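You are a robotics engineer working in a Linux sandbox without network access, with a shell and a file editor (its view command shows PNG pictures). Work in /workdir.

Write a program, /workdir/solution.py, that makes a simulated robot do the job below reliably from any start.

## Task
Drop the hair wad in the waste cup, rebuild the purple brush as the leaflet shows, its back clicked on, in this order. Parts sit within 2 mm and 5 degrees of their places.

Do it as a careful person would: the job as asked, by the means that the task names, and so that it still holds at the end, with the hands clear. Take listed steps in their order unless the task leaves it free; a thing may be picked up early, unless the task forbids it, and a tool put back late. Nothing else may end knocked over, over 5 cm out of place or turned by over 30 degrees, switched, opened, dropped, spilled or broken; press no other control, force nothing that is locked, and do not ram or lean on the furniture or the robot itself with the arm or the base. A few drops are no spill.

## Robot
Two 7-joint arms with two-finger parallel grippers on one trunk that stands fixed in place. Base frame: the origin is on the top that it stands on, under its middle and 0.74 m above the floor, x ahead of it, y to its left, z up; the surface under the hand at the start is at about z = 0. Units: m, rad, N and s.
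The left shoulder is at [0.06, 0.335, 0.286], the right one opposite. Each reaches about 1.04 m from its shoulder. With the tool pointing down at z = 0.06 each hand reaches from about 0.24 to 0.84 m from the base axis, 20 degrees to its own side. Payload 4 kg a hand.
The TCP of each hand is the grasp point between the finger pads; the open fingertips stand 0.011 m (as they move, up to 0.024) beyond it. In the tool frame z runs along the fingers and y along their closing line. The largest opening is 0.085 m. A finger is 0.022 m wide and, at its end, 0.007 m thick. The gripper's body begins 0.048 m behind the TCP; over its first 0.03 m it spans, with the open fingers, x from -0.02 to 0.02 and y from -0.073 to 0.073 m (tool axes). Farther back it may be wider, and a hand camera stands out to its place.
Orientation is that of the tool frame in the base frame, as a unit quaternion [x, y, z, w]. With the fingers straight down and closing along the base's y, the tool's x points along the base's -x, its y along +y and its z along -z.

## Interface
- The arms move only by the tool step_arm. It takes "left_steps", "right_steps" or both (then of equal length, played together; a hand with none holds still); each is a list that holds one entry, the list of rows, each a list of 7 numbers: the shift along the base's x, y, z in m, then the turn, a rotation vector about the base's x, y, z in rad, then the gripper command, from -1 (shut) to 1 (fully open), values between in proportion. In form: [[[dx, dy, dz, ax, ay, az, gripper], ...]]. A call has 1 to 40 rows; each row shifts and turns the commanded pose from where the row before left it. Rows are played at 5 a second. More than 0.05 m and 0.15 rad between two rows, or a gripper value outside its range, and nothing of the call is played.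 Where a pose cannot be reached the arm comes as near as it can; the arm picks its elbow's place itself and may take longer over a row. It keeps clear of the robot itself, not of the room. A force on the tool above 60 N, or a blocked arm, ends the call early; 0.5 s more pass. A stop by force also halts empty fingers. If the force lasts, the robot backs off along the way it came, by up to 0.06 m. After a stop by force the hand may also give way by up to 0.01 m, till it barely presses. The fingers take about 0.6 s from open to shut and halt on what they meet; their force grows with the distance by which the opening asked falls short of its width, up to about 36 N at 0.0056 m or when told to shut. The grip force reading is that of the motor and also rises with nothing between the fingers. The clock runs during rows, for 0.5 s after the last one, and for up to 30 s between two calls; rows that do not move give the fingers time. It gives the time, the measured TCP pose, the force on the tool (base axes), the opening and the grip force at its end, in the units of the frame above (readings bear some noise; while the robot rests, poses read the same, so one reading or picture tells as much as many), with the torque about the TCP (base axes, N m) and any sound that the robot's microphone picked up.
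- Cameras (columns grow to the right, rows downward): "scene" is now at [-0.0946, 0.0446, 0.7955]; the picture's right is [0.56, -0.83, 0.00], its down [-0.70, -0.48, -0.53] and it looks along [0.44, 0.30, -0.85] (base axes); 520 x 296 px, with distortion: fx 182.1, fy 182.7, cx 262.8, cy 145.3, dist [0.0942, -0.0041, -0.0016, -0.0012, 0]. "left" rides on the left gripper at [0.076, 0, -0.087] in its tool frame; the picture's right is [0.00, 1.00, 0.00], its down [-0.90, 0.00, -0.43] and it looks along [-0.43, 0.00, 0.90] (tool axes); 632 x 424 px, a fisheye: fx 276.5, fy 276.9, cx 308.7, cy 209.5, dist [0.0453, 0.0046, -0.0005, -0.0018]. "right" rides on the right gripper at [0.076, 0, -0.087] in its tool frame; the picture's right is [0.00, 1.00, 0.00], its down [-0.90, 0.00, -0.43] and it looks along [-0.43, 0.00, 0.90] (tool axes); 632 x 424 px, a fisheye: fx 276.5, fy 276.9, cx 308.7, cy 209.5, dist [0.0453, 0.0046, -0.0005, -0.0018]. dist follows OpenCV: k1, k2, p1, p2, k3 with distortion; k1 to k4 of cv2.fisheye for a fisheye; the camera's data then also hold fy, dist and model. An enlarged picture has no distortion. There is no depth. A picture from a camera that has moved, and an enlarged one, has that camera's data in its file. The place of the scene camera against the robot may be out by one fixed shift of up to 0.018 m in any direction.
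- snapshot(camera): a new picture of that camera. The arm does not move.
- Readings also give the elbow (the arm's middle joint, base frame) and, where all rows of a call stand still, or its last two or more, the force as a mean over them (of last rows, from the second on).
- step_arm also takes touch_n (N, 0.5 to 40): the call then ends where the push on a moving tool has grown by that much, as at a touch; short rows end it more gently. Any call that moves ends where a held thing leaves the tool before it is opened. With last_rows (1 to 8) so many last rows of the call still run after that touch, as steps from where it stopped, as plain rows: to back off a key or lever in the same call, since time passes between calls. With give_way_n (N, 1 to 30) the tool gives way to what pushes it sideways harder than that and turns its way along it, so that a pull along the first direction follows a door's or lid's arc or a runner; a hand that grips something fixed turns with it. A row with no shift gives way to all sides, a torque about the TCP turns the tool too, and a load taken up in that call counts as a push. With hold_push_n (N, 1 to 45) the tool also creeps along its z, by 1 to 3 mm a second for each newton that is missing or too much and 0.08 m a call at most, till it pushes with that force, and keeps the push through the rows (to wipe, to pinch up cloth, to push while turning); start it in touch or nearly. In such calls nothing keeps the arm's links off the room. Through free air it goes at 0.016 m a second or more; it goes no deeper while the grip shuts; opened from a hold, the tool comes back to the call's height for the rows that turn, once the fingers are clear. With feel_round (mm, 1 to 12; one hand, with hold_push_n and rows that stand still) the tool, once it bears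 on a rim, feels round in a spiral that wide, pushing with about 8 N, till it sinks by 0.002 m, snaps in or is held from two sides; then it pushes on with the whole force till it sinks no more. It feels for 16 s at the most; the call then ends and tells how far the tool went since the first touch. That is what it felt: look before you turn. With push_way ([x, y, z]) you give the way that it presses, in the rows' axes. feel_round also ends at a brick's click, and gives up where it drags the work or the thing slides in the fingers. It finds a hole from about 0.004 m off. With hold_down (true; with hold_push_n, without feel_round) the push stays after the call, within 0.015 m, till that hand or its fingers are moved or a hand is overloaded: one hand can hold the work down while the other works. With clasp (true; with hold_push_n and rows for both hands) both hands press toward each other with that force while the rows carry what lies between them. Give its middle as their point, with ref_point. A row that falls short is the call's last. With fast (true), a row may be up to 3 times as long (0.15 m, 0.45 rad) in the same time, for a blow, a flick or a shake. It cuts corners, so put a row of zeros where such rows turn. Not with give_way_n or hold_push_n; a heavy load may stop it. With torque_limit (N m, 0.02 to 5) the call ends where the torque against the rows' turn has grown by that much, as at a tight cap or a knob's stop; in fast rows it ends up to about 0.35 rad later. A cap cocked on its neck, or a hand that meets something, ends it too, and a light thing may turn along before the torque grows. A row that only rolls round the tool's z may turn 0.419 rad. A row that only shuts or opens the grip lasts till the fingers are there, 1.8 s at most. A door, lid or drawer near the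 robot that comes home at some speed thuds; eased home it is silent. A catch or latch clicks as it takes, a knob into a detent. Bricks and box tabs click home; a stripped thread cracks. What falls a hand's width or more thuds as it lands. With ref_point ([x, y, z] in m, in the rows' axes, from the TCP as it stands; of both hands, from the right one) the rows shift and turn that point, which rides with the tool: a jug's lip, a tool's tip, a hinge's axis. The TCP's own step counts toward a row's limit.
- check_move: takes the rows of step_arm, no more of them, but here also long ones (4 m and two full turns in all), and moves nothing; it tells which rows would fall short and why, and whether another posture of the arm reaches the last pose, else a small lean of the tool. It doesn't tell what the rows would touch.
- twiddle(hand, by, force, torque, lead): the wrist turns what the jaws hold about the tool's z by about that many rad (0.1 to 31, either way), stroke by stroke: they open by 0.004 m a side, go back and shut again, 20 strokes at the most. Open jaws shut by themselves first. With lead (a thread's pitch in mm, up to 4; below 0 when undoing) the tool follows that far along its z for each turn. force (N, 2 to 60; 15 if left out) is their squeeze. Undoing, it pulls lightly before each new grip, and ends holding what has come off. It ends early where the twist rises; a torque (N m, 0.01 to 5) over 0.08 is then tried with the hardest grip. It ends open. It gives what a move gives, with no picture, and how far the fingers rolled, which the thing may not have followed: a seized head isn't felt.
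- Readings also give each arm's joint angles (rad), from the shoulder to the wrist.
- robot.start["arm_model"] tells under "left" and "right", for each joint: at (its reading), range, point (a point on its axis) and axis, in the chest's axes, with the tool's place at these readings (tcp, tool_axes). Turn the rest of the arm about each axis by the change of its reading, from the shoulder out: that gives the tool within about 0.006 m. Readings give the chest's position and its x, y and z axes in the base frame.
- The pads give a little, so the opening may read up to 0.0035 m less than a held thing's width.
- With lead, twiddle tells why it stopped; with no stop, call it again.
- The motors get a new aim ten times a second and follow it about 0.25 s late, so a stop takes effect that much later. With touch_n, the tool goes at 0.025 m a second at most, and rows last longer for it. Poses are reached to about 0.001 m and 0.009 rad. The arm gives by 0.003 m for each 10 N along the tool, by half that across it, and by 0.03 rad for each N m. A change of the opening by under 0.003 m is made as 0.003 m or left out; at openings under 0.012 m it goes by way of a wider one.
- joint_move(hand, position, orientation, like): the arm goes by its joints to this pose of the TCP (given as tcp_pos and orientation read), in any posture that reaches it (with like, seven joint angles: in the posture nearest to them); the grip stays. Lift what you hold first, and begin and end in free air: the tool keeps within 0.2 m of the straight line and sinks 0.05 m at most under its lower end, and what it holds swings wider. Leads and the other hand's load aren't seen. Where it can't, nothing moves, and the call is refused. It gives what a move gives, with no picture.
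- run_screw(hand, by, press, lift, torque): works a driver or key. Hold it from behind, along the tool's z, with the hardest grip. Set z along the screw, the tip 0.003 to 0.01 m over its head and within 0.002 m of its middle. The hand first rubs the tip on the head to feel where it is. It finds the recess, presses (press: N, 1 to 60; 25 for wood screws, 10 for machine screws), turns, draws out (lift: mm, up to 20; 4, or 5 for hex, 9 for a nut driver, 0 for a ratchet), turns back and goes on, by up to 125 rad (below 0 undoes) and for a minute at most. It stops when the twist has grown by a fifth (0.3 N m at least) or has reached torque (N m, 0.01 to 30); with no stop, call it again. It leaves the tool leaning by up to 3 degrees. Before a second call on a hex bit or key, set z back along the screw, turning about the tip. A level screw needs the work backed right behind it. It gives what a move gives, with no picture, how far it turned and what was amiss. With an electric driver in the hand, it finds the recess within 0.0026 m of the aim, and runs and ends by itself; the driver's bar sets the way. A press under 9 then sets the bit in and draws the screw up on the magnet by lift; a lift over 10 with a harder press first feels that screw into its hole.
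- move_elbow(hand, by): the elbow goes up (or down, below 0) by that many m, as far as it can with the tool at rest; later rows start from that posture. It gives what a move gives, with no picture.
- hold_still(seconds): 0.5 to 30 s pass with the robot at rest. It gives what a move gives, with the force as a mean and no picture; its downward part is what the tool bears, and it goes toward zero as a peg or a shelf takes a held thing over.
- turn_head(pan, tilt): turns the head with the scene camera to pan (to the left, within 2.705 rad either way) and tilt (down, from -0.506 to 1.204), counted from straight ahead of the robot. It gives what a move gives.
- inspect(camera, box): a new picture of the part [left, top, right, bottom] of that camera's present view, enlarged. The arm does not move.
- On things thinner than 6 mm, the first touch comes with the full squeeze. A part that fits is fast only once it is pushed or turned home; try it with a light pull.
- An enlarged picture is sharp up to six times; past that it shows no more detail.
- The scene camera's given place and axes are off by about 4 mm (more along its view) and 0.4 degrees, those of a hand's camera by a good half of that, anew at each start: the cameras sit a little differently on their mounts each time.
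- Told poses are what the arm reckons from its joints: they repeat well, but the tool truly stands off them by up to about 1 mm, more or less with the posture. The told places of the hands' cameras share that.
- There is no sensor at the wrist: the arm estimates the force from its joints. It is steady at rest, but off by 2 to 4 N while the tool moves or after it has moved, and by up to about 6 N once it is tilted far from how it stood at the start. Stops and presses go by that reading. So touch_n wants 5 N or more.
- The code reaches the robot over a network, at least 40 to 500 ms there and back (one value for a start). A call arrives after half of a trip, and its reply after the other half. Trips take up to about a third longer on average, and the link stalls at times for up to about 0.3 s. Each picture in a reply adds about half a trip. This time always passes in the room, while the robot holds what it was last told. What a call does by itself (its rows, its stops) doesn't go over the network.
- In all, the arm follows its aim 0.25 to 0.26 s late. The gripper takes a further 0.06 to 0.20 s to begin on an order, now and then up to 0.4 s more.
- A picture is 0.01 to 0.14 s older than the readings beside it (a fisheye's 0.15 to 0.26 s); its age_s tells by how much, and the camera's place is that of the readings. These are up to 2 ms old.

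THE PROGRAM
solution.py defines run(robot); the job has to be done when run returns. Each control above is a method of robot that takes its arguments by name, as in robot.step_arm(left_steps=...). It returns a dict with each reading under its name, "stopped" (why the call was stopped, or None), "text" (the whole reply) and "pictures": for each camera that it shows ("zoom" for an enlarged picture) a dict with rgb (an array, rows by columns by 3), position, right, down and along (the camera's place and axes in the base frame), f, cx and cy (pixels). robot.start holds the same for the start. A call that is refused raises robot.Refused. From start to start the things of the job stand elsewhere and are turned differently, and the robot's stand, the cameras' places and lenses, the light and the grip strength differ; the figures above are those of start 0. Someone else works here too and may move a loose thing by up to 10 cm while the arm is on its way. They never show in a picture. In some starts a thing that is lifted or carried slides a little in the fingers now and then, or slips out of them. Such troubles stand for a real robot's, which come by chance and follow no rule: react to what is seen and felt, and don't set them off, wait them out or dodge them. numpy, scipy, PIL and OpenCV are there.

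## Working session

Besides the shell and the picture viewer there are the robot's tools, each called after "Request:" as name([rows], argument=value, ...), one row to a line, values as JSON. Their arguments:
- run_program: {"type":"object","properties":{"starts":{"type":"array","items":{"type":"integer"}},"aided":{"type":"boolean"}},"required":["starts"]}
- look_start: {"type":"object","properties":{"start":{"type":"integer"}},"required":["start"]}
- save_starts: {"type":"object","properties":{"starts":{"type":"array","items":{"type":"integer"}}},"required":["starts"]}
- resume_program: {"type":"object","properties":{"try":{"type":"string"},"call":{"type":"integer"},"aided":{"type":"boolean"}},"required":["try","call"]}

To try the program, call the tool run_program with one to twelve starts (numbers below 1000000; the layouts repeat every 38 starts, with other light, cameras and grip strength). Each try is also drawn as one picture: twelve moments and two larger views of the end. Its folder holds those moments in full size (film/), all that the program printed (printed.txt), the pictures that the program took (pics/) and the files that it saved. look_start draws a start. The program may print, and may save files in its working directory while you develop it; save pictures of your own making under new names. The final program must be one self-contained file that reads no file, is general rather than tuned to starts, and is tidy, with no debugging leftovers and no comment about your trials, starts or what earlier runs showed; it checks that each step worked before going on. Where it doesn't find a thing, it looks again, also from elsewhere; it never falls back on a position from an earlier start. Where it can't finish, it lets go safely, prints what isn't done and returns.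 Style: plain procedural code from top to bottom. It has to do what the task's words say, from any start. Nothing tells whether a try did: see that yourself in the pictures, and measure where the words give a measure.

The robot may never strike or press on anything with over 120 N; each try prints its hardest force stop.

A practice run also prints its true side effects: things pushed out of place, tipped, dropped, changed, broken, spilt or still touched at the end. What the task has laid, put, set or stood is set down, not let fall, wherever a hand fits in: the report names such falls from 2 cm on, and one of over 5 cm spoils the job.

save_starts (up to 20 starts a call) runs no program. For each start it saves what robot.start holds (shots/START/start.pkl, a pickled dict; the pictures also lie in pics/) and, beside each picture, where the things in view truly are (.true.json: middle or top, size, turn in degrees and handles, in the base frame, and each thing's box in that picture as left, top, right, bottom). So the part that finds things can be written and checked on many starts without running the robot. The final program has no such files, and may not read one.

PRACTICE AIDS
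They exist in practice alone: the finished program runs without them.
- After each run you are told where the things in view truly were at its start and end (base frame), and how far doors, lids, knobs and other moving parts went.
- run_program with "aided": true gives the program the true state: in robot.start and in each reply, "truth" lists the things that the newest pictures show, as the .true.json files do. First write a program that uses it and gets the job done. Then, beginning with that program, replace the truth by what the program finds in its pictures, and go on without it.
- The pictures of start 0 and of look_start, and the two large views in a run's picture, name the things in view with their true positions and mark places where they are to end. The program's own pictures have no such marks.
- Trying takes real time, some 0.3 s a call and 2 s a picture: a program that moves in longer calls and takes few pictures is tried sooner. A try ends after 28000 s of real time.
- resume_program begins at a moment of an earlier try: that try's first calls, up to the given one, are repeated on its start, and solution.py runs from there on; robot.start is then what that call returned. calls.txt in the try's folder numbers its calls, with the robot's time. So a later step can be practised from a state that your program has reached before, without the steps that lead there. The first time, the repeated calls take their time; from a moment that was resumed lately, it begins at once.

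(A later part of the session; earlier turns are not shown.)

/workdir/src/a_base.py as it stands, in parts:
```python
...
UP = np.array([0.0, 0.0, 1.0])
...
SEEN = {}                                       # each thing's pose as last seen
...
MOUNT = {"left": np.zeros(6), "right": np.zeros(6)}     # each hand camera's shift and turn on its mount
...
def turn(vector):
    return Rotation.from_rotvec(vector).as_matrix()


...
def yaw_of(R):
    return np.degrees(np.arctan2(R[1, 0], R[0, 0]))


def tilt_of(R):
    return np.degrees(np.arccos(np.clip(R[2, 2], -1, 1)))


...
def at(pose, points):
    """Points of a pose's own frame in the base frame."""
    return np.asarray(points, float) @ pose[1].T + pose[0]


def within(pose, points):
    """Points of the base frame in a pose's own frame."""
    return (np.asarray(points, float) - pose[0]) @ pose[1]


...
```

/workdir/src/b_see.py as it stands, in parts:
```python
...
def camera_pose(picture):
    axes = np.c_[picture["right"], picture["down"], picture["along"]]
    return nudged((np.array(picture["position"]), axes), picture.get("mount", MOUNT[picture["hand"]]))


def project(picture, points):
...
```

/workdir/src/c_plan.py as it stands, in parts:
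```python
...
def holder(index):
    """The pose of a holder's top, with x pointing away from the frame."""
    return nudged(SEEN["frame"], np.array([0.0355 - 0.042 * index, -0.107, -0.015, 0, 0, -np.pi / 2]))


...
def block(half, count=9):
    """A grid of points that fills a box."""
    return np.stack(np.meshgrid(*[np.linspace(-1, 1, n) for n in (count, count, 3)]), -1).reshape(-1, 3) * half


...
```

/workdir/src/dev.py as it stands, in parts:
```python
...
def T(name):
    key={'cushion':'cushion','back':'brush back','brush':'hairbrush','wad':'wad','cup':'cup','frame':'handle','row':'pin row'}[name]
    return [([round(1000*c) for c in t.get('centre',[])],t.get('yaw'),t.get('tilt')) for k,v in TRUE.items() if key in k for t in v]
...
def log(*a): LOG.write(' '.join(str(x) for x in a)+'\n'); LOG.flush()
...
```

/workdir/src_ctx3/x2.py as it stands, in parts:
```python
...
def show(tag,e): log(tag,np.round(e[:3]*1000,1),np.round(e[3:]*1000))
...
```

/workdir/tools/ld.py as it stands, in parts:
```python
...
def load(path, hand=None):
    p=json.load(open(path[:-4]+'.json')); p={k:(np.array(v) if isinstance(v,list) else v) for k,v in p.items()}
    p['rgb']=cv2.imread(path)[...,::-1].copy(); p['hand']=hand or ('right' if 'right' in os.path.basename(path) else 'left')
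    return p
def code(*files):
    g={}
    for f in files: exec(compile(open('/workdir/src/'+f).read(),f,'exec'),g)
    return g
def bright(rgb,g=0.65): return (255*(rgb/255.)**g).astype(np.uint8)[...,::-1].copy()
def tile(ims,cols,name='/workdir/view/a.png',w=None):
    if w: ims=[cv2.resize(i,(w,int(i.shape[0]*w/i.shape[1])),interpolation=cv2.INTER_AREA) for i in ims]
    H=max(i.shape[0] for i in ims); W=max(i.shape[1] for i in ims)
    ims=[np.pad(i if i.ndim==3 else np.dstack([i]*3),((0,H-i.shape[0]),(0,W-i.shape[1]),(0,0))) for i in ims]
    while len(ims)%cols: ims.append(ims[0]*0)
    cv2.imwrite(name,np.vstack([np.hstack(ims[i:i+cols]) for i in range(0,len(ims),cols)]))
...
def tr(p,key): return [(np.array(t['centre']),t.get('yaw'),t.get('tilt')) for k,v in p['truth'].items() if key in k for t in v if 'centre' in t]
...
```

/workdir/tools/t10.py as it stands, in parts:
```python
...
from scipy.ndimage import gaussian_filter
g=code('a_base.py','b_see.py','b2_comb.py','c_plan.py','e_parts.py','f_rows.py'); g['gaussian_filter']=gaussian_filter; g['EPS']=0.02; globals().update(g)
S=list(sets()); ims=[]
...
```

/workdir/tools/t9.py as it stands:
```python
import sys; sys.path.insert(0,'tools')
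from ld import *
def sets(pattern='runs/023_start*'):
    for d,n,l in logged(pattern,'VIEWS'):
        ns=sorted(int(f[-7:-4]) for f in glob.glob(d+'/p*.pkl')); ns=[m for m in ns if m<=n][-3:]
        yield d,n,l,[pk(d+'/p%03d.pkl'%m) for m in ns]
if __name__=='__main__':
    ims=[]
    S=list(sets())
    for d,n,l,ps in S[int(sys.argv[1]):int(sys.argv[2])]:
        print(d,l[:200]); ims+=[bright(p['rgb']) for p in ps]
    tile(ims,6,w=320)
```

View /workdir/view/a.png

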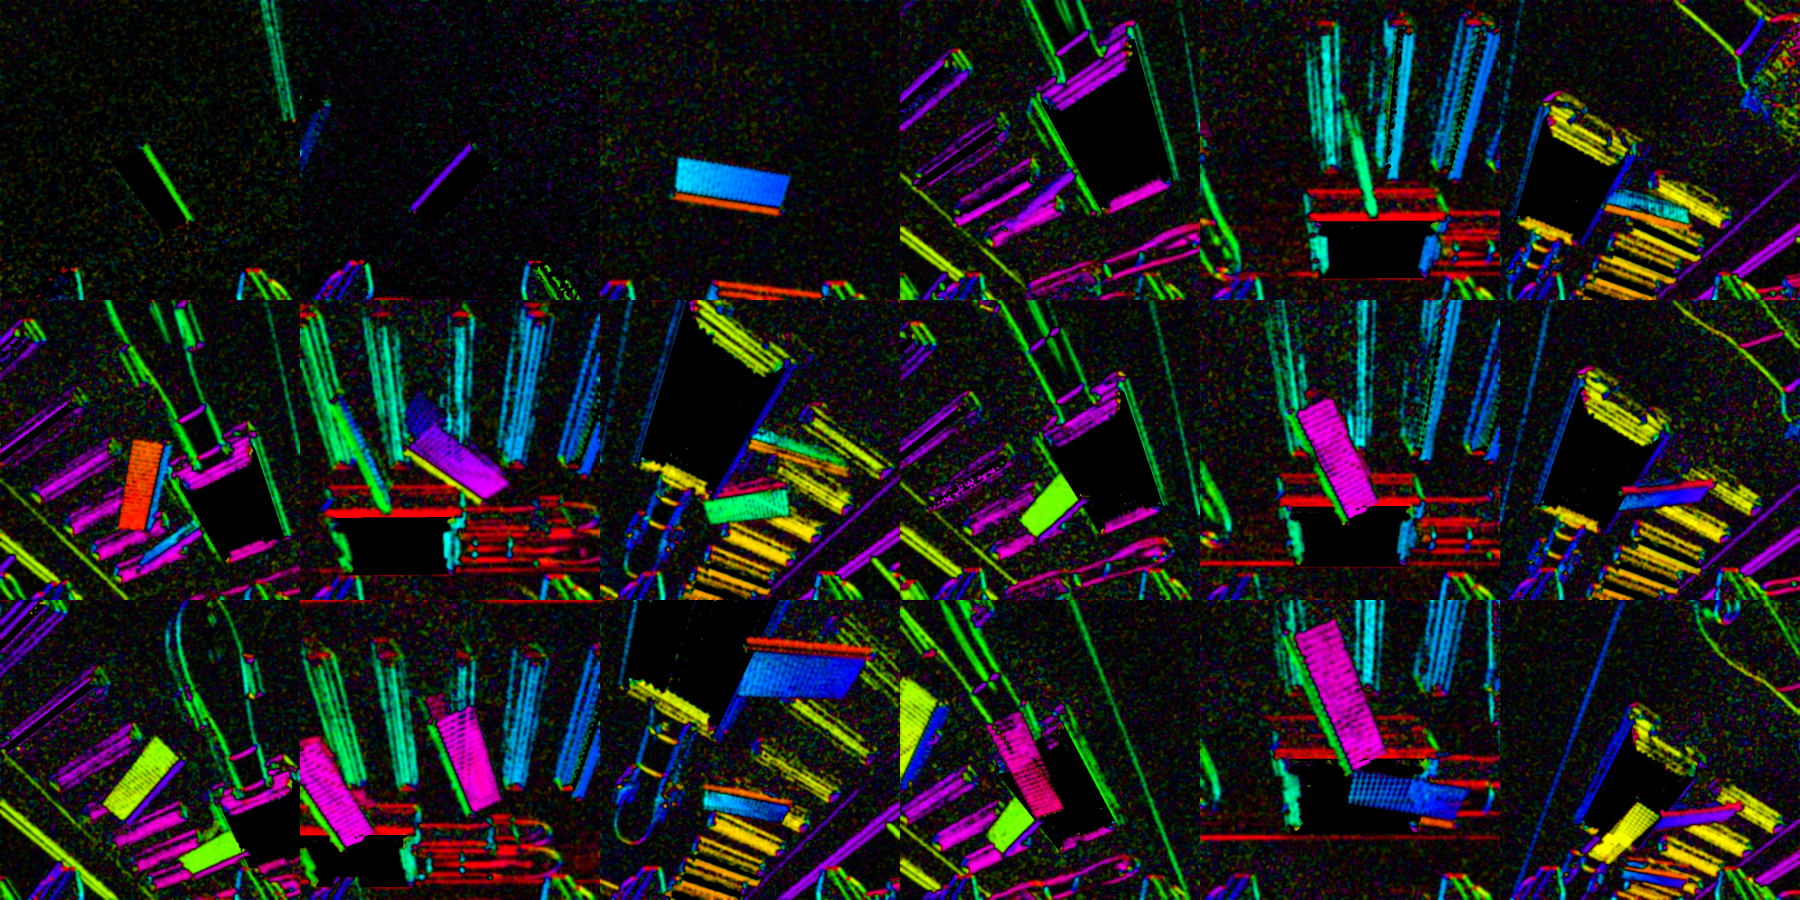

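```bash
cd /workdir; cat > src/b2_comb.py <<'E'
def grid(along, down):
    """Points in the plane of a row."""
    return np.array([[x, 0.0, z] for x in along for z in down])


def stripe_maps(picture, near, known):
    """A picture's fine light and dark, and its stripes as complex numbers with twice the angle across them.
    The stripes of known things, given as (corners, direction), are left out."""
    millimetre = 0.001 * picture["f"] / np.linalg.norm(near - picture["position"])
    light = np.log(picture["rgb"].min(2) + 8.0)
    fine, coarse, broad = [gaussian_filter(light, size * millimetre) for size in (0.3, 0.8, 2.5)]
    slope = (np.gradient(fine - coarse, axis=1) + 1j * np.gradient(fine - coarse, axis=0)) * millimetre
    stripes = gaussian_filter(slope ** 2 / (np.abs(slope) ** 2 + 0.0006), millimetre)
    for corners, direction in known:
        if within(camera_pose(picture), corners)[:, 2].min() > 0.05:
            area = cv2.fillConvexPoly(np.zeros(light.shape), cv2.convexHull(np.int32(project(picture, corners))), 1)
            u, v = project(picture, corners.mean(0) + 0.001 * direction) - project(picture, corners.mean(0))
            stripes[(area > 0) & (np.abs(np.angle(stripes / (v - 1j * u) ** 2)) < 0.8)] = 0
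    return dict(picture, relief=np.tanh(6 * (fine - broad)), stripes=stripes)


def looked_up(picture, name, poses, points):
    """The values of a picture's map at the same points of many poses."""
    pixels = project(picture, poses[0][:, None] + points @ poses[1].transpose(0, 2, 1))
    return map_coordinates(picture[name], [pixels[..., 1], pixels[..., 0]], order=1)


def rate_stripes(picture, poses):
    """How well a picture's stripes agree with the pins, and with the spine, of rows at many poses."""
    middle = project(picture, poses[0])
    along, down = [(project(picture, poses[0] + 0.001 * poses[1][:, :, axis]) - middle) @ [1j, -1] for axis in (0, 2)]
    pins, beyond, spine = [(looked_up(picture, "stripes", poses, points).mean(1) * np.exp(-2j * np.angle(way))).real for points, way in (
        (grid(np.linspace(-0.036, 0.036, 8), (-0.006, -0.017, -0.028)), down),
        (np.r_[grid((-0.042, 0.042), (-0.01, -0.02)), grid((-0.03, -0.01, 0.01, 0.03), (-0.034,))], down),
        (grid(np.linspace(-0.038, 0.038, 8), (-0.0005,)), along))]
    return pins - 0.3 * np.maximum(beyond, 0), spine


def rate_relief(picture, poses):
    """How much lighter a picture is on the pins, and on the spine, of rows at many poses than beside them."""
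    places = np.arange(-10, 11) * 0.0037
    pins, gaps, spine, beyond = [looked_up(picture, "relief", poses, points).mean(1) for points in (
        grid(places, (-0.007, -0.018, -0.029)), grid(places[1:] - 0.00185, (-0.007, -0.018, -0.029)),
        grid(np.linspace(-0.04, 0.04, 12), (-0.0015,)), np.r_[grid(places, (-0.0325,)), grid((-0.0407, 0.0407), (-0.01, -0.015, -0.02, -0.025))])]
    return (pins - gaps) / 2 - 0.3 * np.maximum(beyond, 0), spine


def evolve(pictures, rate, poses, spread, rounds):
    """Improve many poses of a row by trial: the best are copied with ever smaller random changes."""
    random = np.random.default_rng(0)
    for shrink in 0.85 ** np.arange(rounds):
        total = weights = 0.0
        for picture in pictures:
            ray = poses[0] - picture["position"]
            facing = np.abs(np.sum(poses[1][:, :, 1] * ray, 1)) / np.linalg.norm(ray, axis=1)
            pins, spine = rate(picture, poses)
            total, weights = total + facing * pins + 0.3 * spine, weights + facing + 0.3
        scores = total / weights
        best = np.argsort(-scores)[np.arange(2000) % 100]
        change = random.normal(size=(2000, 6)) * spread * shrink * (random.random((2000, 6)) < 0.5)
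        change[:100] = 0
        places, turns = poses[0][best], poses[1][best]
        moved = turns @ turn(change[:, 3:])
        poses = places + (turns @ change[:, :3, None])[..., 0] + 0.0155 * (moved - turns)[:, :, 2], moved
    return poses, scores.max()


def loose_row(pictures, near, known):
    """The pose of a pin row that lies any way round within 8 cm of a point, or None."""
    pictures = [stripe_maps(picture, near, known) for picture in pictures]
    guesses = np.random.default_rng(0).uniform(-1, 1, (20000, 6)) * [0.08, 0.08, 0.025, np.pi, 0.3, np.pi]
    poses = near + guesses[:, :3], Rotation.from_euler("ZYX", guesses[:, 3:]).as_matrix()
    poses, score = evolve(pictures, rate_stripes, poses, [0.012, 0.008, 0.008, 0.5, 0.2, 0.2], 16)
    first = poses[0][0], poses[1][0]
    poses, fine = evolve(pictures, rate_relief, poses, [0.003, 0.001, 0.001, 0.06, 0.03, 0.03], 12)
    return (poses[0][0], poses[1][0]), score, fine, first
E
cat > tools/t11.py <<'E'
import sys,time; sys.path.insert(0,'tools')
from t9 import *
import scipy.ndimage as nd
g=code('a_base.py','b_see.py','b2_comb.py','c_plan.py','e_parts.py','f_rows.py'); g.update(gaussian_filter=nd.gaussian_filter,map_coordinates=nd.map_coordinates); globals().update(g)
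S=list(sets()); ims=[]
for i in eval(sys.argv[1]):
    d,n,l,ps=S[i]; SEEN.update(ps[-1]['seen']); near=np.array(eval(l[l.index('['):l.index(']')+1])); p=ps[-1]; MOUNT[p['hand']]=p['mount']
    rows=[r for q in ps[::-1] for r in tr(q,'pin row')]
    standing=[k for k in range(10) if any(np.linalg.norm(c-holder(k)[0])<0.004 and t<3 for c,y,t in rows)]
    known=[(at(holder(k),block((0.041,0.002,0.009),2)+[0,0,0.009]),UP) for k in standing]+[(at(SEEN['frame'],block((0.049,0.029,0.004),2)+[0,0,0.004]),SEEN['frame'][1][:,0])]
    t0=time.time(); pose,s1,s2,first=loose_row(ps,near,known); out='%2d %.1fs s %.2f %.2f'%(i,time.time()-t0,s1,s2)
    for q in first,pose:
        c=at(q,[0,0,-.0155]); T=min(rows,key=lambda r:np.linalg.norm(r[0]-c))
        out+=' | d%s yaw %.0f tilt %.0f'%(np.round((c-T[0])@q[1]*1000,1),(yaw_of(q[1])-T[1]+90)%180-90,tilt_of(q[1])-T[2])
    print(out,'T',T[2],flush=True)
    for p in ps:
        im=bright(p['rgb']); q=project(p,at(pose,[[.0378,0,-.031],[.041,0,0],[-.041,0,0],[-.0378,0,-.031]]))
        cv2.polylines(im,[np.int32(q*16)],False,(0,255,0),1,cv2.LINE_AA,4); u,v=np.clip(np.int32(q.mean(0)),150,482); ims.append(im[v-150:v+150,u-150:u+150])
tile(ims,9,w=210)
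E
python3 tools/t11.py "range(24)"
```

```text
 0 2.3s s 0.75 0.75 | d[ 0.8 -0.2 -1.4] yaw -0 tilt -5 | d[ 0.2  3.7 -1. ] yaw -0 tilt 1 T 88
 1 2.3s s 0.57 0.61 | d[ 0.9  0.1 -0.5] yaw 0 tilt -4 | d[ 1.5  0.4 -0.1] yaw 1 tilt 2 T 11
 2 2.5s s 0.67 0.90 | d[ 1.1  0.  -0.6] yaw 0 tilt -3 | d[ 0.1 -0.1  0.2] yaw -0 tilt -2 T 103
 3 2.4s s 0.60 0.83 | d[-0.2 -0.4  0.7] yaw 1 tilt -2 | d[0.2 0.3 1.8] yaw 0 tilt -1 T 75
 4 2.1s s 0.60 0.71 | d[ 1.1 -1.2 -1.7] yaw -1 tilt -7 | d[ 2.2 -1.3 -4.2] yaw -1 tilt 0 T 88
 5 2.2s s 0.70 0.89 | d[ 0.4 -1.6 -0.5] yaw 0 tilt -3 | d[-0.1 -1.6 -0.8] yaw 1 tilt -2 T 66
 6 2.2s s 0.68 0.90 | d[-0.  -0.5 -0.4] yaw -0 tilt -6 | d[-0.2  0.7  0.4] yaw -0 tilt -2 T 79
 7 2.1s s 0.69 0.86 | d[ 0.3 -0.7 -0.5] yaw 1 tilt -3 | d[-0.3 -1.1 -0.7] yaw 2 tilt -2 T 66
 8 2.1s s 0.70 0.52 | d[ 1.7 -1.9 -0.5] yaw -1 tilt -2 | d[-0.1 -1.4  0.3] yaw -0 tilt 1 T 88
 9 3.0s s 0.67 0.88 | d[-0.2 -1.5  0.7] yaw -1 tilt -10 | d[-0.4  1.   1.6] yaw -0 tilt 1 T 88
10 2.8s s 0.65 0.87 | d[-0.2 -1.5  0.1] yaw 0 tilt -4 | d[-0.5 -0.2  0.7] yaw 1 tilt -0 T 60
11 2.1s s 0.65 0.85 | d[ 0.2 -0.4  1. ] yaw -0 tilt -4 | d[ 0.4 -0.9  1.8] yaw 0 tilt -0 T 88
12 2.1s s 0.73 0.48 | d[-0.2  0.7 -1.1] yaw -0 tilt -4 | d[ 0.8  0.5 -0.8] yaw 0 tilt -1 T 88
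13 2.5s s 0.72 0.90 | d[ 1.4  0.8 -0.3] yaw -0 tilt -3 | d[ 1.2 -0.2  0.9] yaw 0 tilt -2 T 58
14 2.8s s 0.72 0.95 | d[-1.7 -1.   0.5] yaw -0 tilt -4 | d[-1.2 -0.   1.3] yaw 0 tilt -2 T 58
15 2.4s s 0.68 0.73 | d[ 1.   0.5 -0.6] yaw 0 tilt -4 | d[ 1.3 -1.5  1.3] yaw 0 tilt -3 T 58
16 2.4s s 0.77 0.92 | d[-0.4  0.6 -0.6] yaw -0 tilt -5 | d[-0.   0.2  0.1] yaw 0 tilt -1 T 88
17 3.0s s 0.36 0.57 | d[-2.2 -6.9  2.4] yaw 1 tilt 22 | d[ 1.1 -5.3  0.6] yaw 1 tilt 17 T 0
18 2.1s s 0.57 0.82 | d[-0.  -0.3 -1.4] yaw 0 tilt 2 | d[ 0.   0.1 -1.5] yaw 0 tilt 1 T 130
19 2.3s s 0.47 0.58 | d[-0.  -3.9 -1.9] yaw -1 tilt 7 | d[ 0.6 -4.  -1.5] yaw -1 tilt 9 T 8
20 2.4s s 0.73 0.61 | d[-0.3  4.  -1.9] yaw -1 tilt -4 | d[-0.6  3.9 -0.9] yaw -0 tilt -0 T 88
21 2.5s s 0.54 0.62 | d[-0.1  0.6 -0.6] yaw -0 tilt 2 | d[ 0.9 -0.4 -0.9] yaw -1 tilt -3 T 8
22 2.4s s 0.67 0.92 | d[-1.4 -0.1 -0. ] yaw 0 tilt -4 | d[1.  0.2 0.3] yaw 0 tilt -1 T 89
23 2.1s s 0.67 0.84 | d[ 1.4 -1.  -0.6] yaw 0 tilt 1 | d[-0.8  0.5  0.4] yaw -1 tilt 0 T 86
```

```bash
cd /workdir; sed -i 's/tile(ims,9,w=210)/tile(ims,6,w=300)/' tools/t11.py; python3 tools/t11.py "[1,19,21,18,13,23]"
```

```text
 1 4.2s s 0.57 0.61 | d[ 0.9  0.1 -0.5] yaw 0 tilt -4 | d[ 1.5  0.4 -0.1] yaw 1 tilt 2 T 11
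19 3.5s s 0.47 0.58 | d[-0.  -3.9 -1.9] yaw -1 tilt 7 | d[ 0.6 -4.  -1.5] yaw -1 tilt 9 T 8
21 3.4s s 0.54 0.62 | d[-0.1  0.6 -0.6] yaw -0 tilt 2 | d[ 0.9 -0.4 -0.9] yaw -1 tilt -3 T 8
18 3.8s s 0.57 0.82 | d[-0.  -0.3 -1.4] yaw 0 tilt 2 | d[ 0.   0.1 -1.5] yaw 0 tilt 1 T 130
13 3.3s s 0.72 0.90 | d[ 1.4  0.8 -0.3] yaw -0 tilt -3 | d[ 1.2 -0.2  0.9] yaw 0 tilt -2 T 58
23 3.2s s 0.67 0.84 | d[ 1.4 -1.  -0.6] yaw 0 tilt 1 | d[-0.8  0.5  0.4] yaw -1 tilt 0 T 86
```

View /workdir/view/a.png

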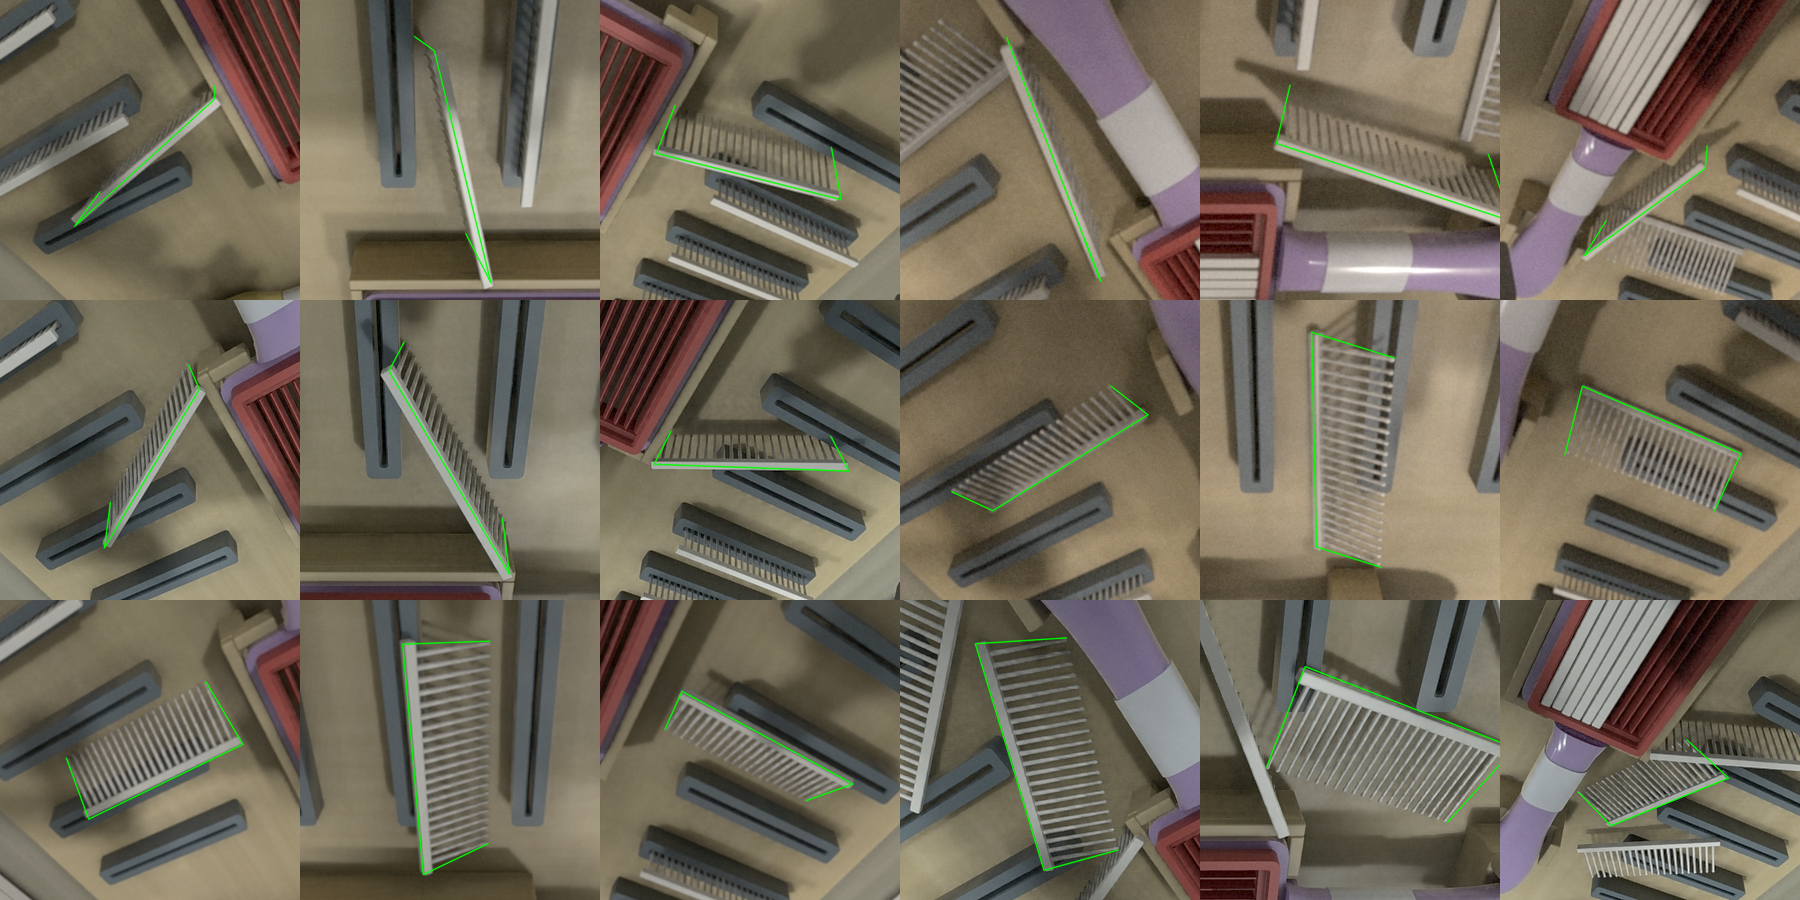

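```bash
cd /workdir; cat > tools/t12.py <<'E'
import sys,time; sys.path.insert(0,'tools')
from t9 import *
import scipy.ndimage as nd
g=code('a_base.py','b_see.py','b2_comb.py','c_plan.py','e_parts.py','f_rows.py'); g.update(gaussian_filter=nd.gaussian_filter,map_coordinates=nd.map_coordinates); globals().update(g)
S=list(sets()); ims=[]
for i in range(0,24):
    d,n,l,ps=S[i]; SEEN.update(ps[-1]['seen']); near=np.array(eval(l[l.index('['):l.index(']')+1])); p=ps[-1]; MOUNT[p['hand']]=p['mount']
    rows=[r for q in ps[::-1] for r in tr(q,'pin row')]
    standing=[k for k in range(10) if any(np.linalg.norm(c-holder(k)[0])<0.004 and t<3 for c,y,t in rows)]
    known=[(at(holder(k),block((0.041,0.002,0.009),2)+[0,0,0.009]),UP) for k in standing]+[(at(SEEN['frame'],block((0.049,0.029,0.004),2)+[0,0,0.004]),SEEN['frame'][1][:,0])]
    out=[]
    for j in range(1+max(1,i%4)):
        pose,s1,s2,first=loose_row(ps,near,known); c=at(pose,[0,0,-.0155]); T=min(rows,key=lambda r:np.linalg.norm(r[0]-c))
        out.append('%.2f/%.2f(%.0f)'%(s1,s2,1000*np.linalg.norm(c-T[0]))); known.append((at(pose,block((.045,.003,.019),2)-[0,0,.0155]),pose[1][:,2]))
    print(i,*out,flush=True)
E
python3 tools/t12.py; grep -n "!!\|SETBACK\|cushion" runs/022_start4/log.txt | cut -c1-210 | head -16; grep -h "!!" runs/022_start10/log.txt | cut -c1-200; python3 - <<'E'
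import json,glob
for s in range(38):
    d={}
    for f in glob.glob('/workdir/shots/%d/pics/*.true.json'%s):
        j=json.load(open(f)); 
        for t in (j if isinstance(j,list) else j.get('things',[])):
            if 'centre' in t: d[t['name']]=t
    print(s,[ (round(d[k]['centre'][0],2),round(d[k]['centre'][1],2),round(d[k]['yaw']),d[k].get('tilt')) if k in d else None for k in ('red brush cushion','purple brush back')],end='; ')
E
```

```text
0 0.75/0.75(4) 0.43/0.57(13)
1 0.57/0.61(2) 0.42/0.58(2)
2 0.67/0.90(0) 0.49/0.60(1) 0.44/0.48(43)
3 0.60/0.83(2) 0.57/0.67(2) 0.46/0.43(42) 0.45/0.42(50)
4 0.60/0.71(5) 0.33/0.52(15)
5 0.70/0.89(2) 0.43/0.45(41)
6 0.68/0.90(1) 0.53/0.65(6) 0.42/0.50(44)
7 0.69/0.86(1) 0.49/0.87(1) 0.45/0.41(51) 0.45/0.33(55)
8 0.70/0.52(1) 0.39/0.59(16)
9 0.67/0.88(2) 0.41/0.50(62)
10 0.65/0.87(1) 0.62/0.66(1) 0.43/0.52(14)
11 0.65/0.85(2) 0.60/0.76(1) 0.46/0.50(78) 0.44/0.39(61)
12 0.73/0.48(1) 0.41/0.63(16)
13 0.72/0.90(2) 0.46/0.45(34)
14 0.72/0.95(2) 0.69/0.91(1) 0.47/0.46(54)
15 0.68/0.73(2) 0.53/0.86(1) 0.49/0.33(64) 0.45/0.56(14)
16 0.77/0.92(0) 0.43/0.52(22)
17 0.36/0.57(5) 0.36/0.48(77)
18 0.57/0.82(1) 0.42/0.52(42) 0.39/0.51(49)
19 0.47/0.58(4) 0.40/0.38(90) 0.40/0.34(46) 0.38/0.44(1)
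20 0.73/0.61(4) 0.43/0.64(13)
21 0.54/0.62(1) 0.46/0.39(53)
22 0.67/0.92(1) 0.57/0.68(2) 0.47/0.27(45)
23 0.67/0.84(1) 0.55/0.69(1) 0.47/0.36(83) 0.44/0.37(48)
4:#7 t21 search cushion [180.0 256.0 23.0] y30.0 t0.0 s0.76 T[([178, 258, 20], 28.0, 16)]
35:#93 t163 search cushion [176.0 254.0 11.0] y24.0 t0.0 s0.79 T[([178, 258, 20], 28.0, 16)]
36:#95 t164 fit cushion [179.8 257.0 19.8] y27.7 t16.1 share 1.00 guess [176.0 254.0 11.0] y24.0 t0.0 T[([178, 258, 20], 28.0, 16)]
38:  #97 !! right hand out of reach, approached as far as the arm can: row 3 (row 3: the arm would meet the robot's body; short by 0.001 m and 0.07 rad)
39:  #98 !! right hand out of reach, approached as far as the arm can: row 1 (row 1: the arm would meet the robot's body; short by 0.005 m and 0.017 rad)
40:  #100 !! right hand out of reach, approached as far as the arm can: row 1 (row 1: the arm would meet the robot's body; short by 0.015 m and 0.0 rad)
41:#100 SETBACK in close_on the right hand missed its grip
42:#100 SETBACK in lay_out the right hand missed its grip
43:#100 SETBACK in fit_cushion the right hand missed its grip
45:  #101 !! right hand out of reach, approached as far as the arm can: row 2 (row 2: the arm would meet the other arm; short by 0.024 m and 0.0 rad)
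47:  #106 !! right hand out of reach, approached as far as the arm can: row 1 (row 1: the arm would meet the robot's body; short by 0.021 m and 0.07 rad)
49:#108 t184 search cushion [178.8 255.0 11.0] y25.0 t0.0 s0.83 T[([178, 258, 20], 28.0, 16)]
50:#110 t185 fit cushion [179.7 256.6 20.4] y27.6 t16.0 share 1.00 guess [178.8 255.0 11.0] y25.0 t0.0 T[([178, 258, 20], 28.0, 16)]
52:  #112 !! right hand out of reach, approached as far as the arm can: row 1 (row 1: the arm would meet the robot's body; short by 0.004 m and 0.105 rad)
53:  #113 !! right hand out of reach, approached as far as the arm can: row 3 (row 3: the arm would meet the robot's body; short by 0.005 m and 0.017 rad)
54:  #115 !! right hand out of reach, approached as far as the arm can: row 1 (row 1: the arm would meet the other arm; short by 0.01 m and 0.0 rad)
  #96 !! right hand out of reach, approached as far as the arm can: row 16 (row 16: the arm would meet the other arm; short by 0.005 m and 0.017 rad)
0 [(0.2, 0.26, 165, 0), (0.21, 0.14, -118, 0)]; 1 [(0.24, 0.2, -89, 0), (0.25, 0.06, -120, 0)]; 2 [(0.39, 0.09, 91, 10), (0.28, 0.14, -92, 0)]; 3 [(0.24, 0.29, 136, 0), (0.2, 0.14, 0, 8)]; 4 [(0.18, 0.26, 28, 16), (0.15, 0.13, 159, 8)]; 5 [(0.2, 0.23, 163, 0), (0.24, 0.07, 160, 14)]; 6 [(0.19, 0.25, 159, 0), (0.21, 0.09, 173, 12)]; 7 [(0.19, 0.25, -128, 0), (0.2, 0.06, -79, 8)]; 8 [(0.22, 0.23, 67, 0), (0.19, 0.11, -167, 0)]; 9 [(0.2, 0.24, -171, 0), (0.18, 0.1, 71, 11)]; 10 [(0.22, 0.22, 100, 23), (0.26, 0.1, 140, 0)]; 11 [(0.24, 0.2, 66, 0), (0.28, 0.06, -103, 0)]; 12 [(0.25, 0.26, 79, 0), (0.21, 0.1, -51, 0)]; 13 [(0.24, 0.23, 0, 0), (0.15, 0.17, 93, 12)]; 14 [(0.17, 0.24, 6, 15), (0.19, 0.11, -172, 0)]; 15 [(0.15, 0.25, 110, 10), (0.24, 0.11, -121, 0)]; 16 [(0.31, 0.08, -14, 0), (0.18, 0.07, -118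, 8)]; 17 [(0.16, 0.19, 132, 10), (0.18, 0.05, 49, 8)]; 18 [(0.35, 0.08, -86, 3), (0.29, 0.22, -136, 0)]; 19 [(0.26, 0.03, -107, 4), (0.24, 0.17, 60, 0)]; 20 [(0.24, 0.25, -4, 0), (0.21, 0.1, 96, 0)]; 21 [(0.27, 0.31, -28, 0), (0.24, 0.15, 89, 11)]; 22 [(0.3, 0.15, -103, 0), (0.23, 0.03, -18, 11)]; 23 [(0.24, 0.28, -100, 0), (0.3, 0.11, -150, 11)]; 24 [(0.16, 0.23, 155, 12), (0.24, 0.1, 116, 0)]; 25 [(0.16, 0.22, 23, 13), (0.2, 0.13, -175, 0)]; 26 [(0.3, 0.3, 71, 0), (0.22, 0.14, -173, 8)]; 27 [(0.22, 0.15, 160, 15), (0.22, -0.03, 144, 12)]; 28 [(0.25, 0.28, 14, 0), (0.21, 0.15, -21, 8)]; 29 [(0.19, 0.24, -63, 0), (0.21, 0.1, -20, 0)]; 30 [(0.3, 0.25, -116, 0), (0.25, 0.12, -85, 9)]; 31 [(0.26, 0.13, 161, 0), (0.28, 0.03, -165, 0)]; 32 [(0.22, 0.24, 144, 0), (0.19, 0.05, 93, 8)]; 33 [(0.16, 0.23, 171, 13), (0.17, 0.12, -52, 11)]; 34 [(0.18, 0.24, -80, 0), (0.22, 0.12, 102, 0)]; 35 [(0.38, 0.09, 71, 9), (0.26, 0.19, 167, 0)]; 36 [(0.24, 0.23, 0, 0), (0.14, 0.14, -18, 8)]; 37 [(0.18, 0.21, 178, 17), (0.21, 0.09, -49, 0)]; 
```

```bash
cd /workdir; cat > src/b2_comb.py <<'E'
def grid(along, down):
    """Points in the plane of a row, from its middle."""
    return np.array([[x, 0.0, z] for x in along for z in down])


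def stripe_maps(picture, near, known):
    """A picture with maps of its fine relief and of its stripes, these as complex numbers with twice the
    angle across them. The stripes of known things, given as (corners, direction), are left out."""
    millimetre = 0.001 * picture["f"] / np.linalg.norm(near - picture["position"])
    light = np.log(picture["rgb"].min(2) + 8.0)
    fine, coarse, broad = [gaussian_filter(light, size * millimetre) for size in (0.3, 0.8, 2.5)]
    slope = (np.gradient(fine - coarse, axis=1) + 1j * np.gradient(fine - coarse, axis=0)) * millimetre
    stripes = gaussian_filter(slope ** 2 / (np.abs(slope) ** 2 + 0.0006), millimetre)
    for corners, direction in known:
        if within(camera_pose(picture), corners)[:, 2].min() > 0.05:
            area = cv2.fillConvexPoly(np.zeros(light.shape), cv2.convexHull(np.int32(project(picture, corners))), 1)
            u, v = project(picture, corners.mean(0) + 0.001 * direction) - project(picture, corners.mean(0))
            stripes[(area > 0) & (np.abs(np.angle(stripes / (v - 1j * u) ** 2)) < 0.8)] = 0
    return dict(picture, relief=np.tanh(6 * (fine - broad)), stripes=stripes)


def mean_at(picture, name, poses, points):
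    """For each of many poses, the mean of a picture's map over some of its points."""
    pixels = project(picture, poses[0][:, None] + points @ poses[1].transpose(0, 2, 1))
    return map_coordinates(picture[name], [pixels[..., 1], pixels[..., 0]], order=1).mean(1)


def rate_stripes(picture, poses):
    """How well a picture's stripes agree with the pins, and with the spine, of rows at many poses."""
    def agreement(points, axis):
        across = (project(picture, poses[0] + 0.001 * poses[1][:, :, axis]) - project(picture, poses[0])) @ [1j, -1]
        return (mean_at(picture, "stripes", poses, points) * np.exp(-2j * np.angle(across))).real

    pins = agreement(grid(np.linspace(-0.036, 0.036, 8), (-0.0125, -0.0015, 0.0095)), 2)
    beyond = agreement(np.r_[grid((-0.042, 0.042), (-0.005, 0.005)), grid(np.linspace(-0.03, 0.03, 4), [-0.0185])], 2)
    return pins - 0.3 * np.maximum(beyond, 0), agreement(grid(np.linspace(-0.038, 0.038, 8), [0.015]), 0)


def rate_relief(picture, poses):
    """How much lighter a picture is on the pins, and on the spine, of rows at many poses than beside them."""
    places, heights = np.arange(-10, 11) * 0.0037, (-0.0135, -0.0025, 0.0085)
    pins, gaps, beyond, spine = [mean_at(picture, "relief", poses, points) for points in (
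        grid(places, heights), grid(places[1:] - 0.00185, heights),
        np.r_[grid(places, [-0.017]), grid((-0.0407, 0.0407), (-0.01, -0.005, 0.0, 0.005))],
        grid(np.linspace(-0.04, 0.04, 12), [0.014]))]
    return (pins - gaps) / 2 - 0.3 * np.maximum(beyond, 0), spine


def evolve(pictures, rate, poses, spread, rounds):
    """Improve many poses of a row by trial: the best are copied with ever smaller random changes.
    Gives the poses, the best one first, and how well its pins show."""
    random = np.random.default_rng(0)
    for shrink in 0.85 ** np.arange(rounds):
        rays = poses[0] - np.array([[picture["position"]] for picture in pictures])
        facing = np.abs(np.sum(poses[1][:, :, 1] * rays, 2)) / np.linalg.norm(rays, axis=2)
        pins, spine = np.moveaxis([rate(picture, poses) for picture in pictures], 1, 0)
        best = np.argsort(-np.sum(facing * pins + 0.3 * spine, 0) / np.sum(facing + 0.3, 0))[np.arange(2000) % 100]
        change = random.normal(size=(2000, 6)) * spread * shrink * (random.random((2000, 6)) < 0.5)
        change[:100] = 0
        poses = poses[0][best] + (poses[1][best] @ change[:, :3, None])[..., 0], poses[1][best] @ turn(change[:, 3:])
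    return poses, np.average(pins[:, best[0]], weights=facing[:, best[0]])


def loose_row(pictures, near, known):
    """The pose of the middle of a pin row that lies any way round within 8 cm of a point, or None."""
    guesses = np.random.default_rng(0).uniform(-1, 1, (20000, 6)) * [0.08, 0.08, 0.025, np.pi, 0.3, np.pi]
    for _ in range(3):
        maps = [stripe_maps(picture, near, known) for picture in pictures]
        poses = near + guesses[:, :3], Rotation.from_euler("ZYX", guesses[:, 3:]).as_matrix()
        poses, _ = evolve(maps, rate_stripes, poses, [0.012, 0.008, 0.008, 0.5, 0.2, 0.2], 16)
        poses, contrast = evolve(maps, rate_relief, poses, [0.003, 0.001, 0.001, 0.06, 0.03, 0.03], 12)
        pose = poses[0][0], poses[1][0]
        return pose, contrast
E
cat > tools/t12.py <<'E'
import sys,time; sys.path.insert(0,'tools')
from t9 import *
import scipy.ndimage as nd
g=code('a_base.py','b_see.py','b2_comb.py','c_plan.py','e_parts.py','f_rows.py'); g.update(gaussian_filter=nd.gaussian_filter,map_coordinates=nd.map_coordinates); globals().update(g)
S=list(sets()); ims=[]
for i in eval(sys.argv[1]):
    d,n,l,ps=S[i]; SEEN.update(ps[-1]['seen']); near=np.array(eval(l[l.index('['):l.index(']')+1])); p=ps[-1]; MOUNT[p['hand']]=p['mount']
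    rows=[r for q in ps[::-1] for r in tr(q,'pin row')]
    standing=[k for k in range(10) if any(np.linalg.norm(c-holder(k)[0])<0.004 and t<3 for c,y,t in rows)]
    if i==17: standing.remove(2)
    known=[(at(holder(k),block((0.041,0.002,0.009),2)+[0,0,0.009]),UP) for k in standing]+[(at(SEEN['frame'],block((0.049,0.029,0.004),2)+[0,0,0.004]),SEEN['frame'][1][:,0])]
    out=[]
    for j in range(1+max(1,i%4)):
        pose,s1=loose_row(ps,near,known); c=pose[0]; T=min(rows,key=lambda r:np.linalg.norm(r[0]-c))
        out.append('%.2f(%.0f,%.0f/%d)'%(s1,1000*np.linalg.norm(c-T[0]),tilt_of(pose[1]),T[2])); known.append((at(pose,block((.045,.003,.019),2)),pose[1][:,2]))
    print(i,*out,flush=True)
E
python3 tools/t12.py "range(12)" > view/o1.txt & python3 tools/t12.py "range(12,24)" > view/o2.txt; wait; cat view/o1.txt view/o2.txt; grep "fit cushion" runs/022_start10/log.txt | head -3 | cut -c1-170
```

```text
0 0.71(4,89/88) 0.17(13,14/88)
1 0.29(2,13/11) 0.01(41,4/11)
2 0.90(0,102/103) 0.28(1,11/9) -0.00(44,19/0)
3 0.79(2,74/75) 0.29(2,15/8) 0.01(44,17/8) 0.00(43,18/8)
4 0.66(5,88/88) 0.11(15,15/88)
5 0.89(2,65/66) 0.05(42,2/0)
6 0.88(1,77/79) 0.83(5,112/66) -0.00(44,18/0)
7 0.82(1,65/66) 0.87(1,87/89) 0.03(55,12/66) -0.00(52,18/79)
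8 0.42(1,89/88) -0.03(24,20/88)
9 0.85(2,88/88) -0.01(72,21/88)
10 0.82(1,60/60) 0.87(3,86/88) 0.21(11,14/60)
11 0.83(2,88/88) 0.78(1,88/88) -0.01(78,22/88) 0.03(61,20/60)
12 0.35(1,87/88) -0.01(22,17/88)
13 0.88(2,56/58) 0.00(38,6/58)
14 0.94(2,56/58) 0.89(1,57/59) 0.03(39,4/59)
15 0.65(2,55/58) 0.85(1,87/88) -0.05(67,10/58) 0.20(14,5/58)
16 0.90(0,87/88) 0.01(22,19/88)
17 0.23(1,4/0) 0.02(89,22/0)
18 0.79(2,131/130) 0.02(42,22/0) -0.01(46,2/130)
19 0.16(4,17/8) 0.02(87,16/0) -0.01(92,18/0) 0.23(31,147/130)
20 0.50(4,88/88) 0.01(24,18/88)
21 0.02(85,19/8) 0.30(1,5/8)
22 0.90(1,88/89) 0.50(2,6/8) -0.00(38,21/0)
23 0.80(1,86/86) 0.39(1,2/2) -0.02(83,19/2) 0.00(78,20/2)
#91 t164 fit cushion [224.4 217.8 14.9] y100.0 t18.5 share 0.93 guess [225.4 220.0 11.0] y102.0 t0.0 T[([224, 217, 18], 100.0, 23)]
#100 t181 fit cushion [226.3 214.8 13.1] y100.0 t14.3 share 0.89 guess [227.4 215.8 11.0] y104.0 t0.0 T[([224, 217, 18], 100.0, 23)]
#116 t213 fit cushion [207.8 212.2 10.5] y100.0 t12.2 share 1.00 guess [207.3 212.8 11.0] y101.0 t0.0 T[([206, 213, 14], 100.0, 13)]
```

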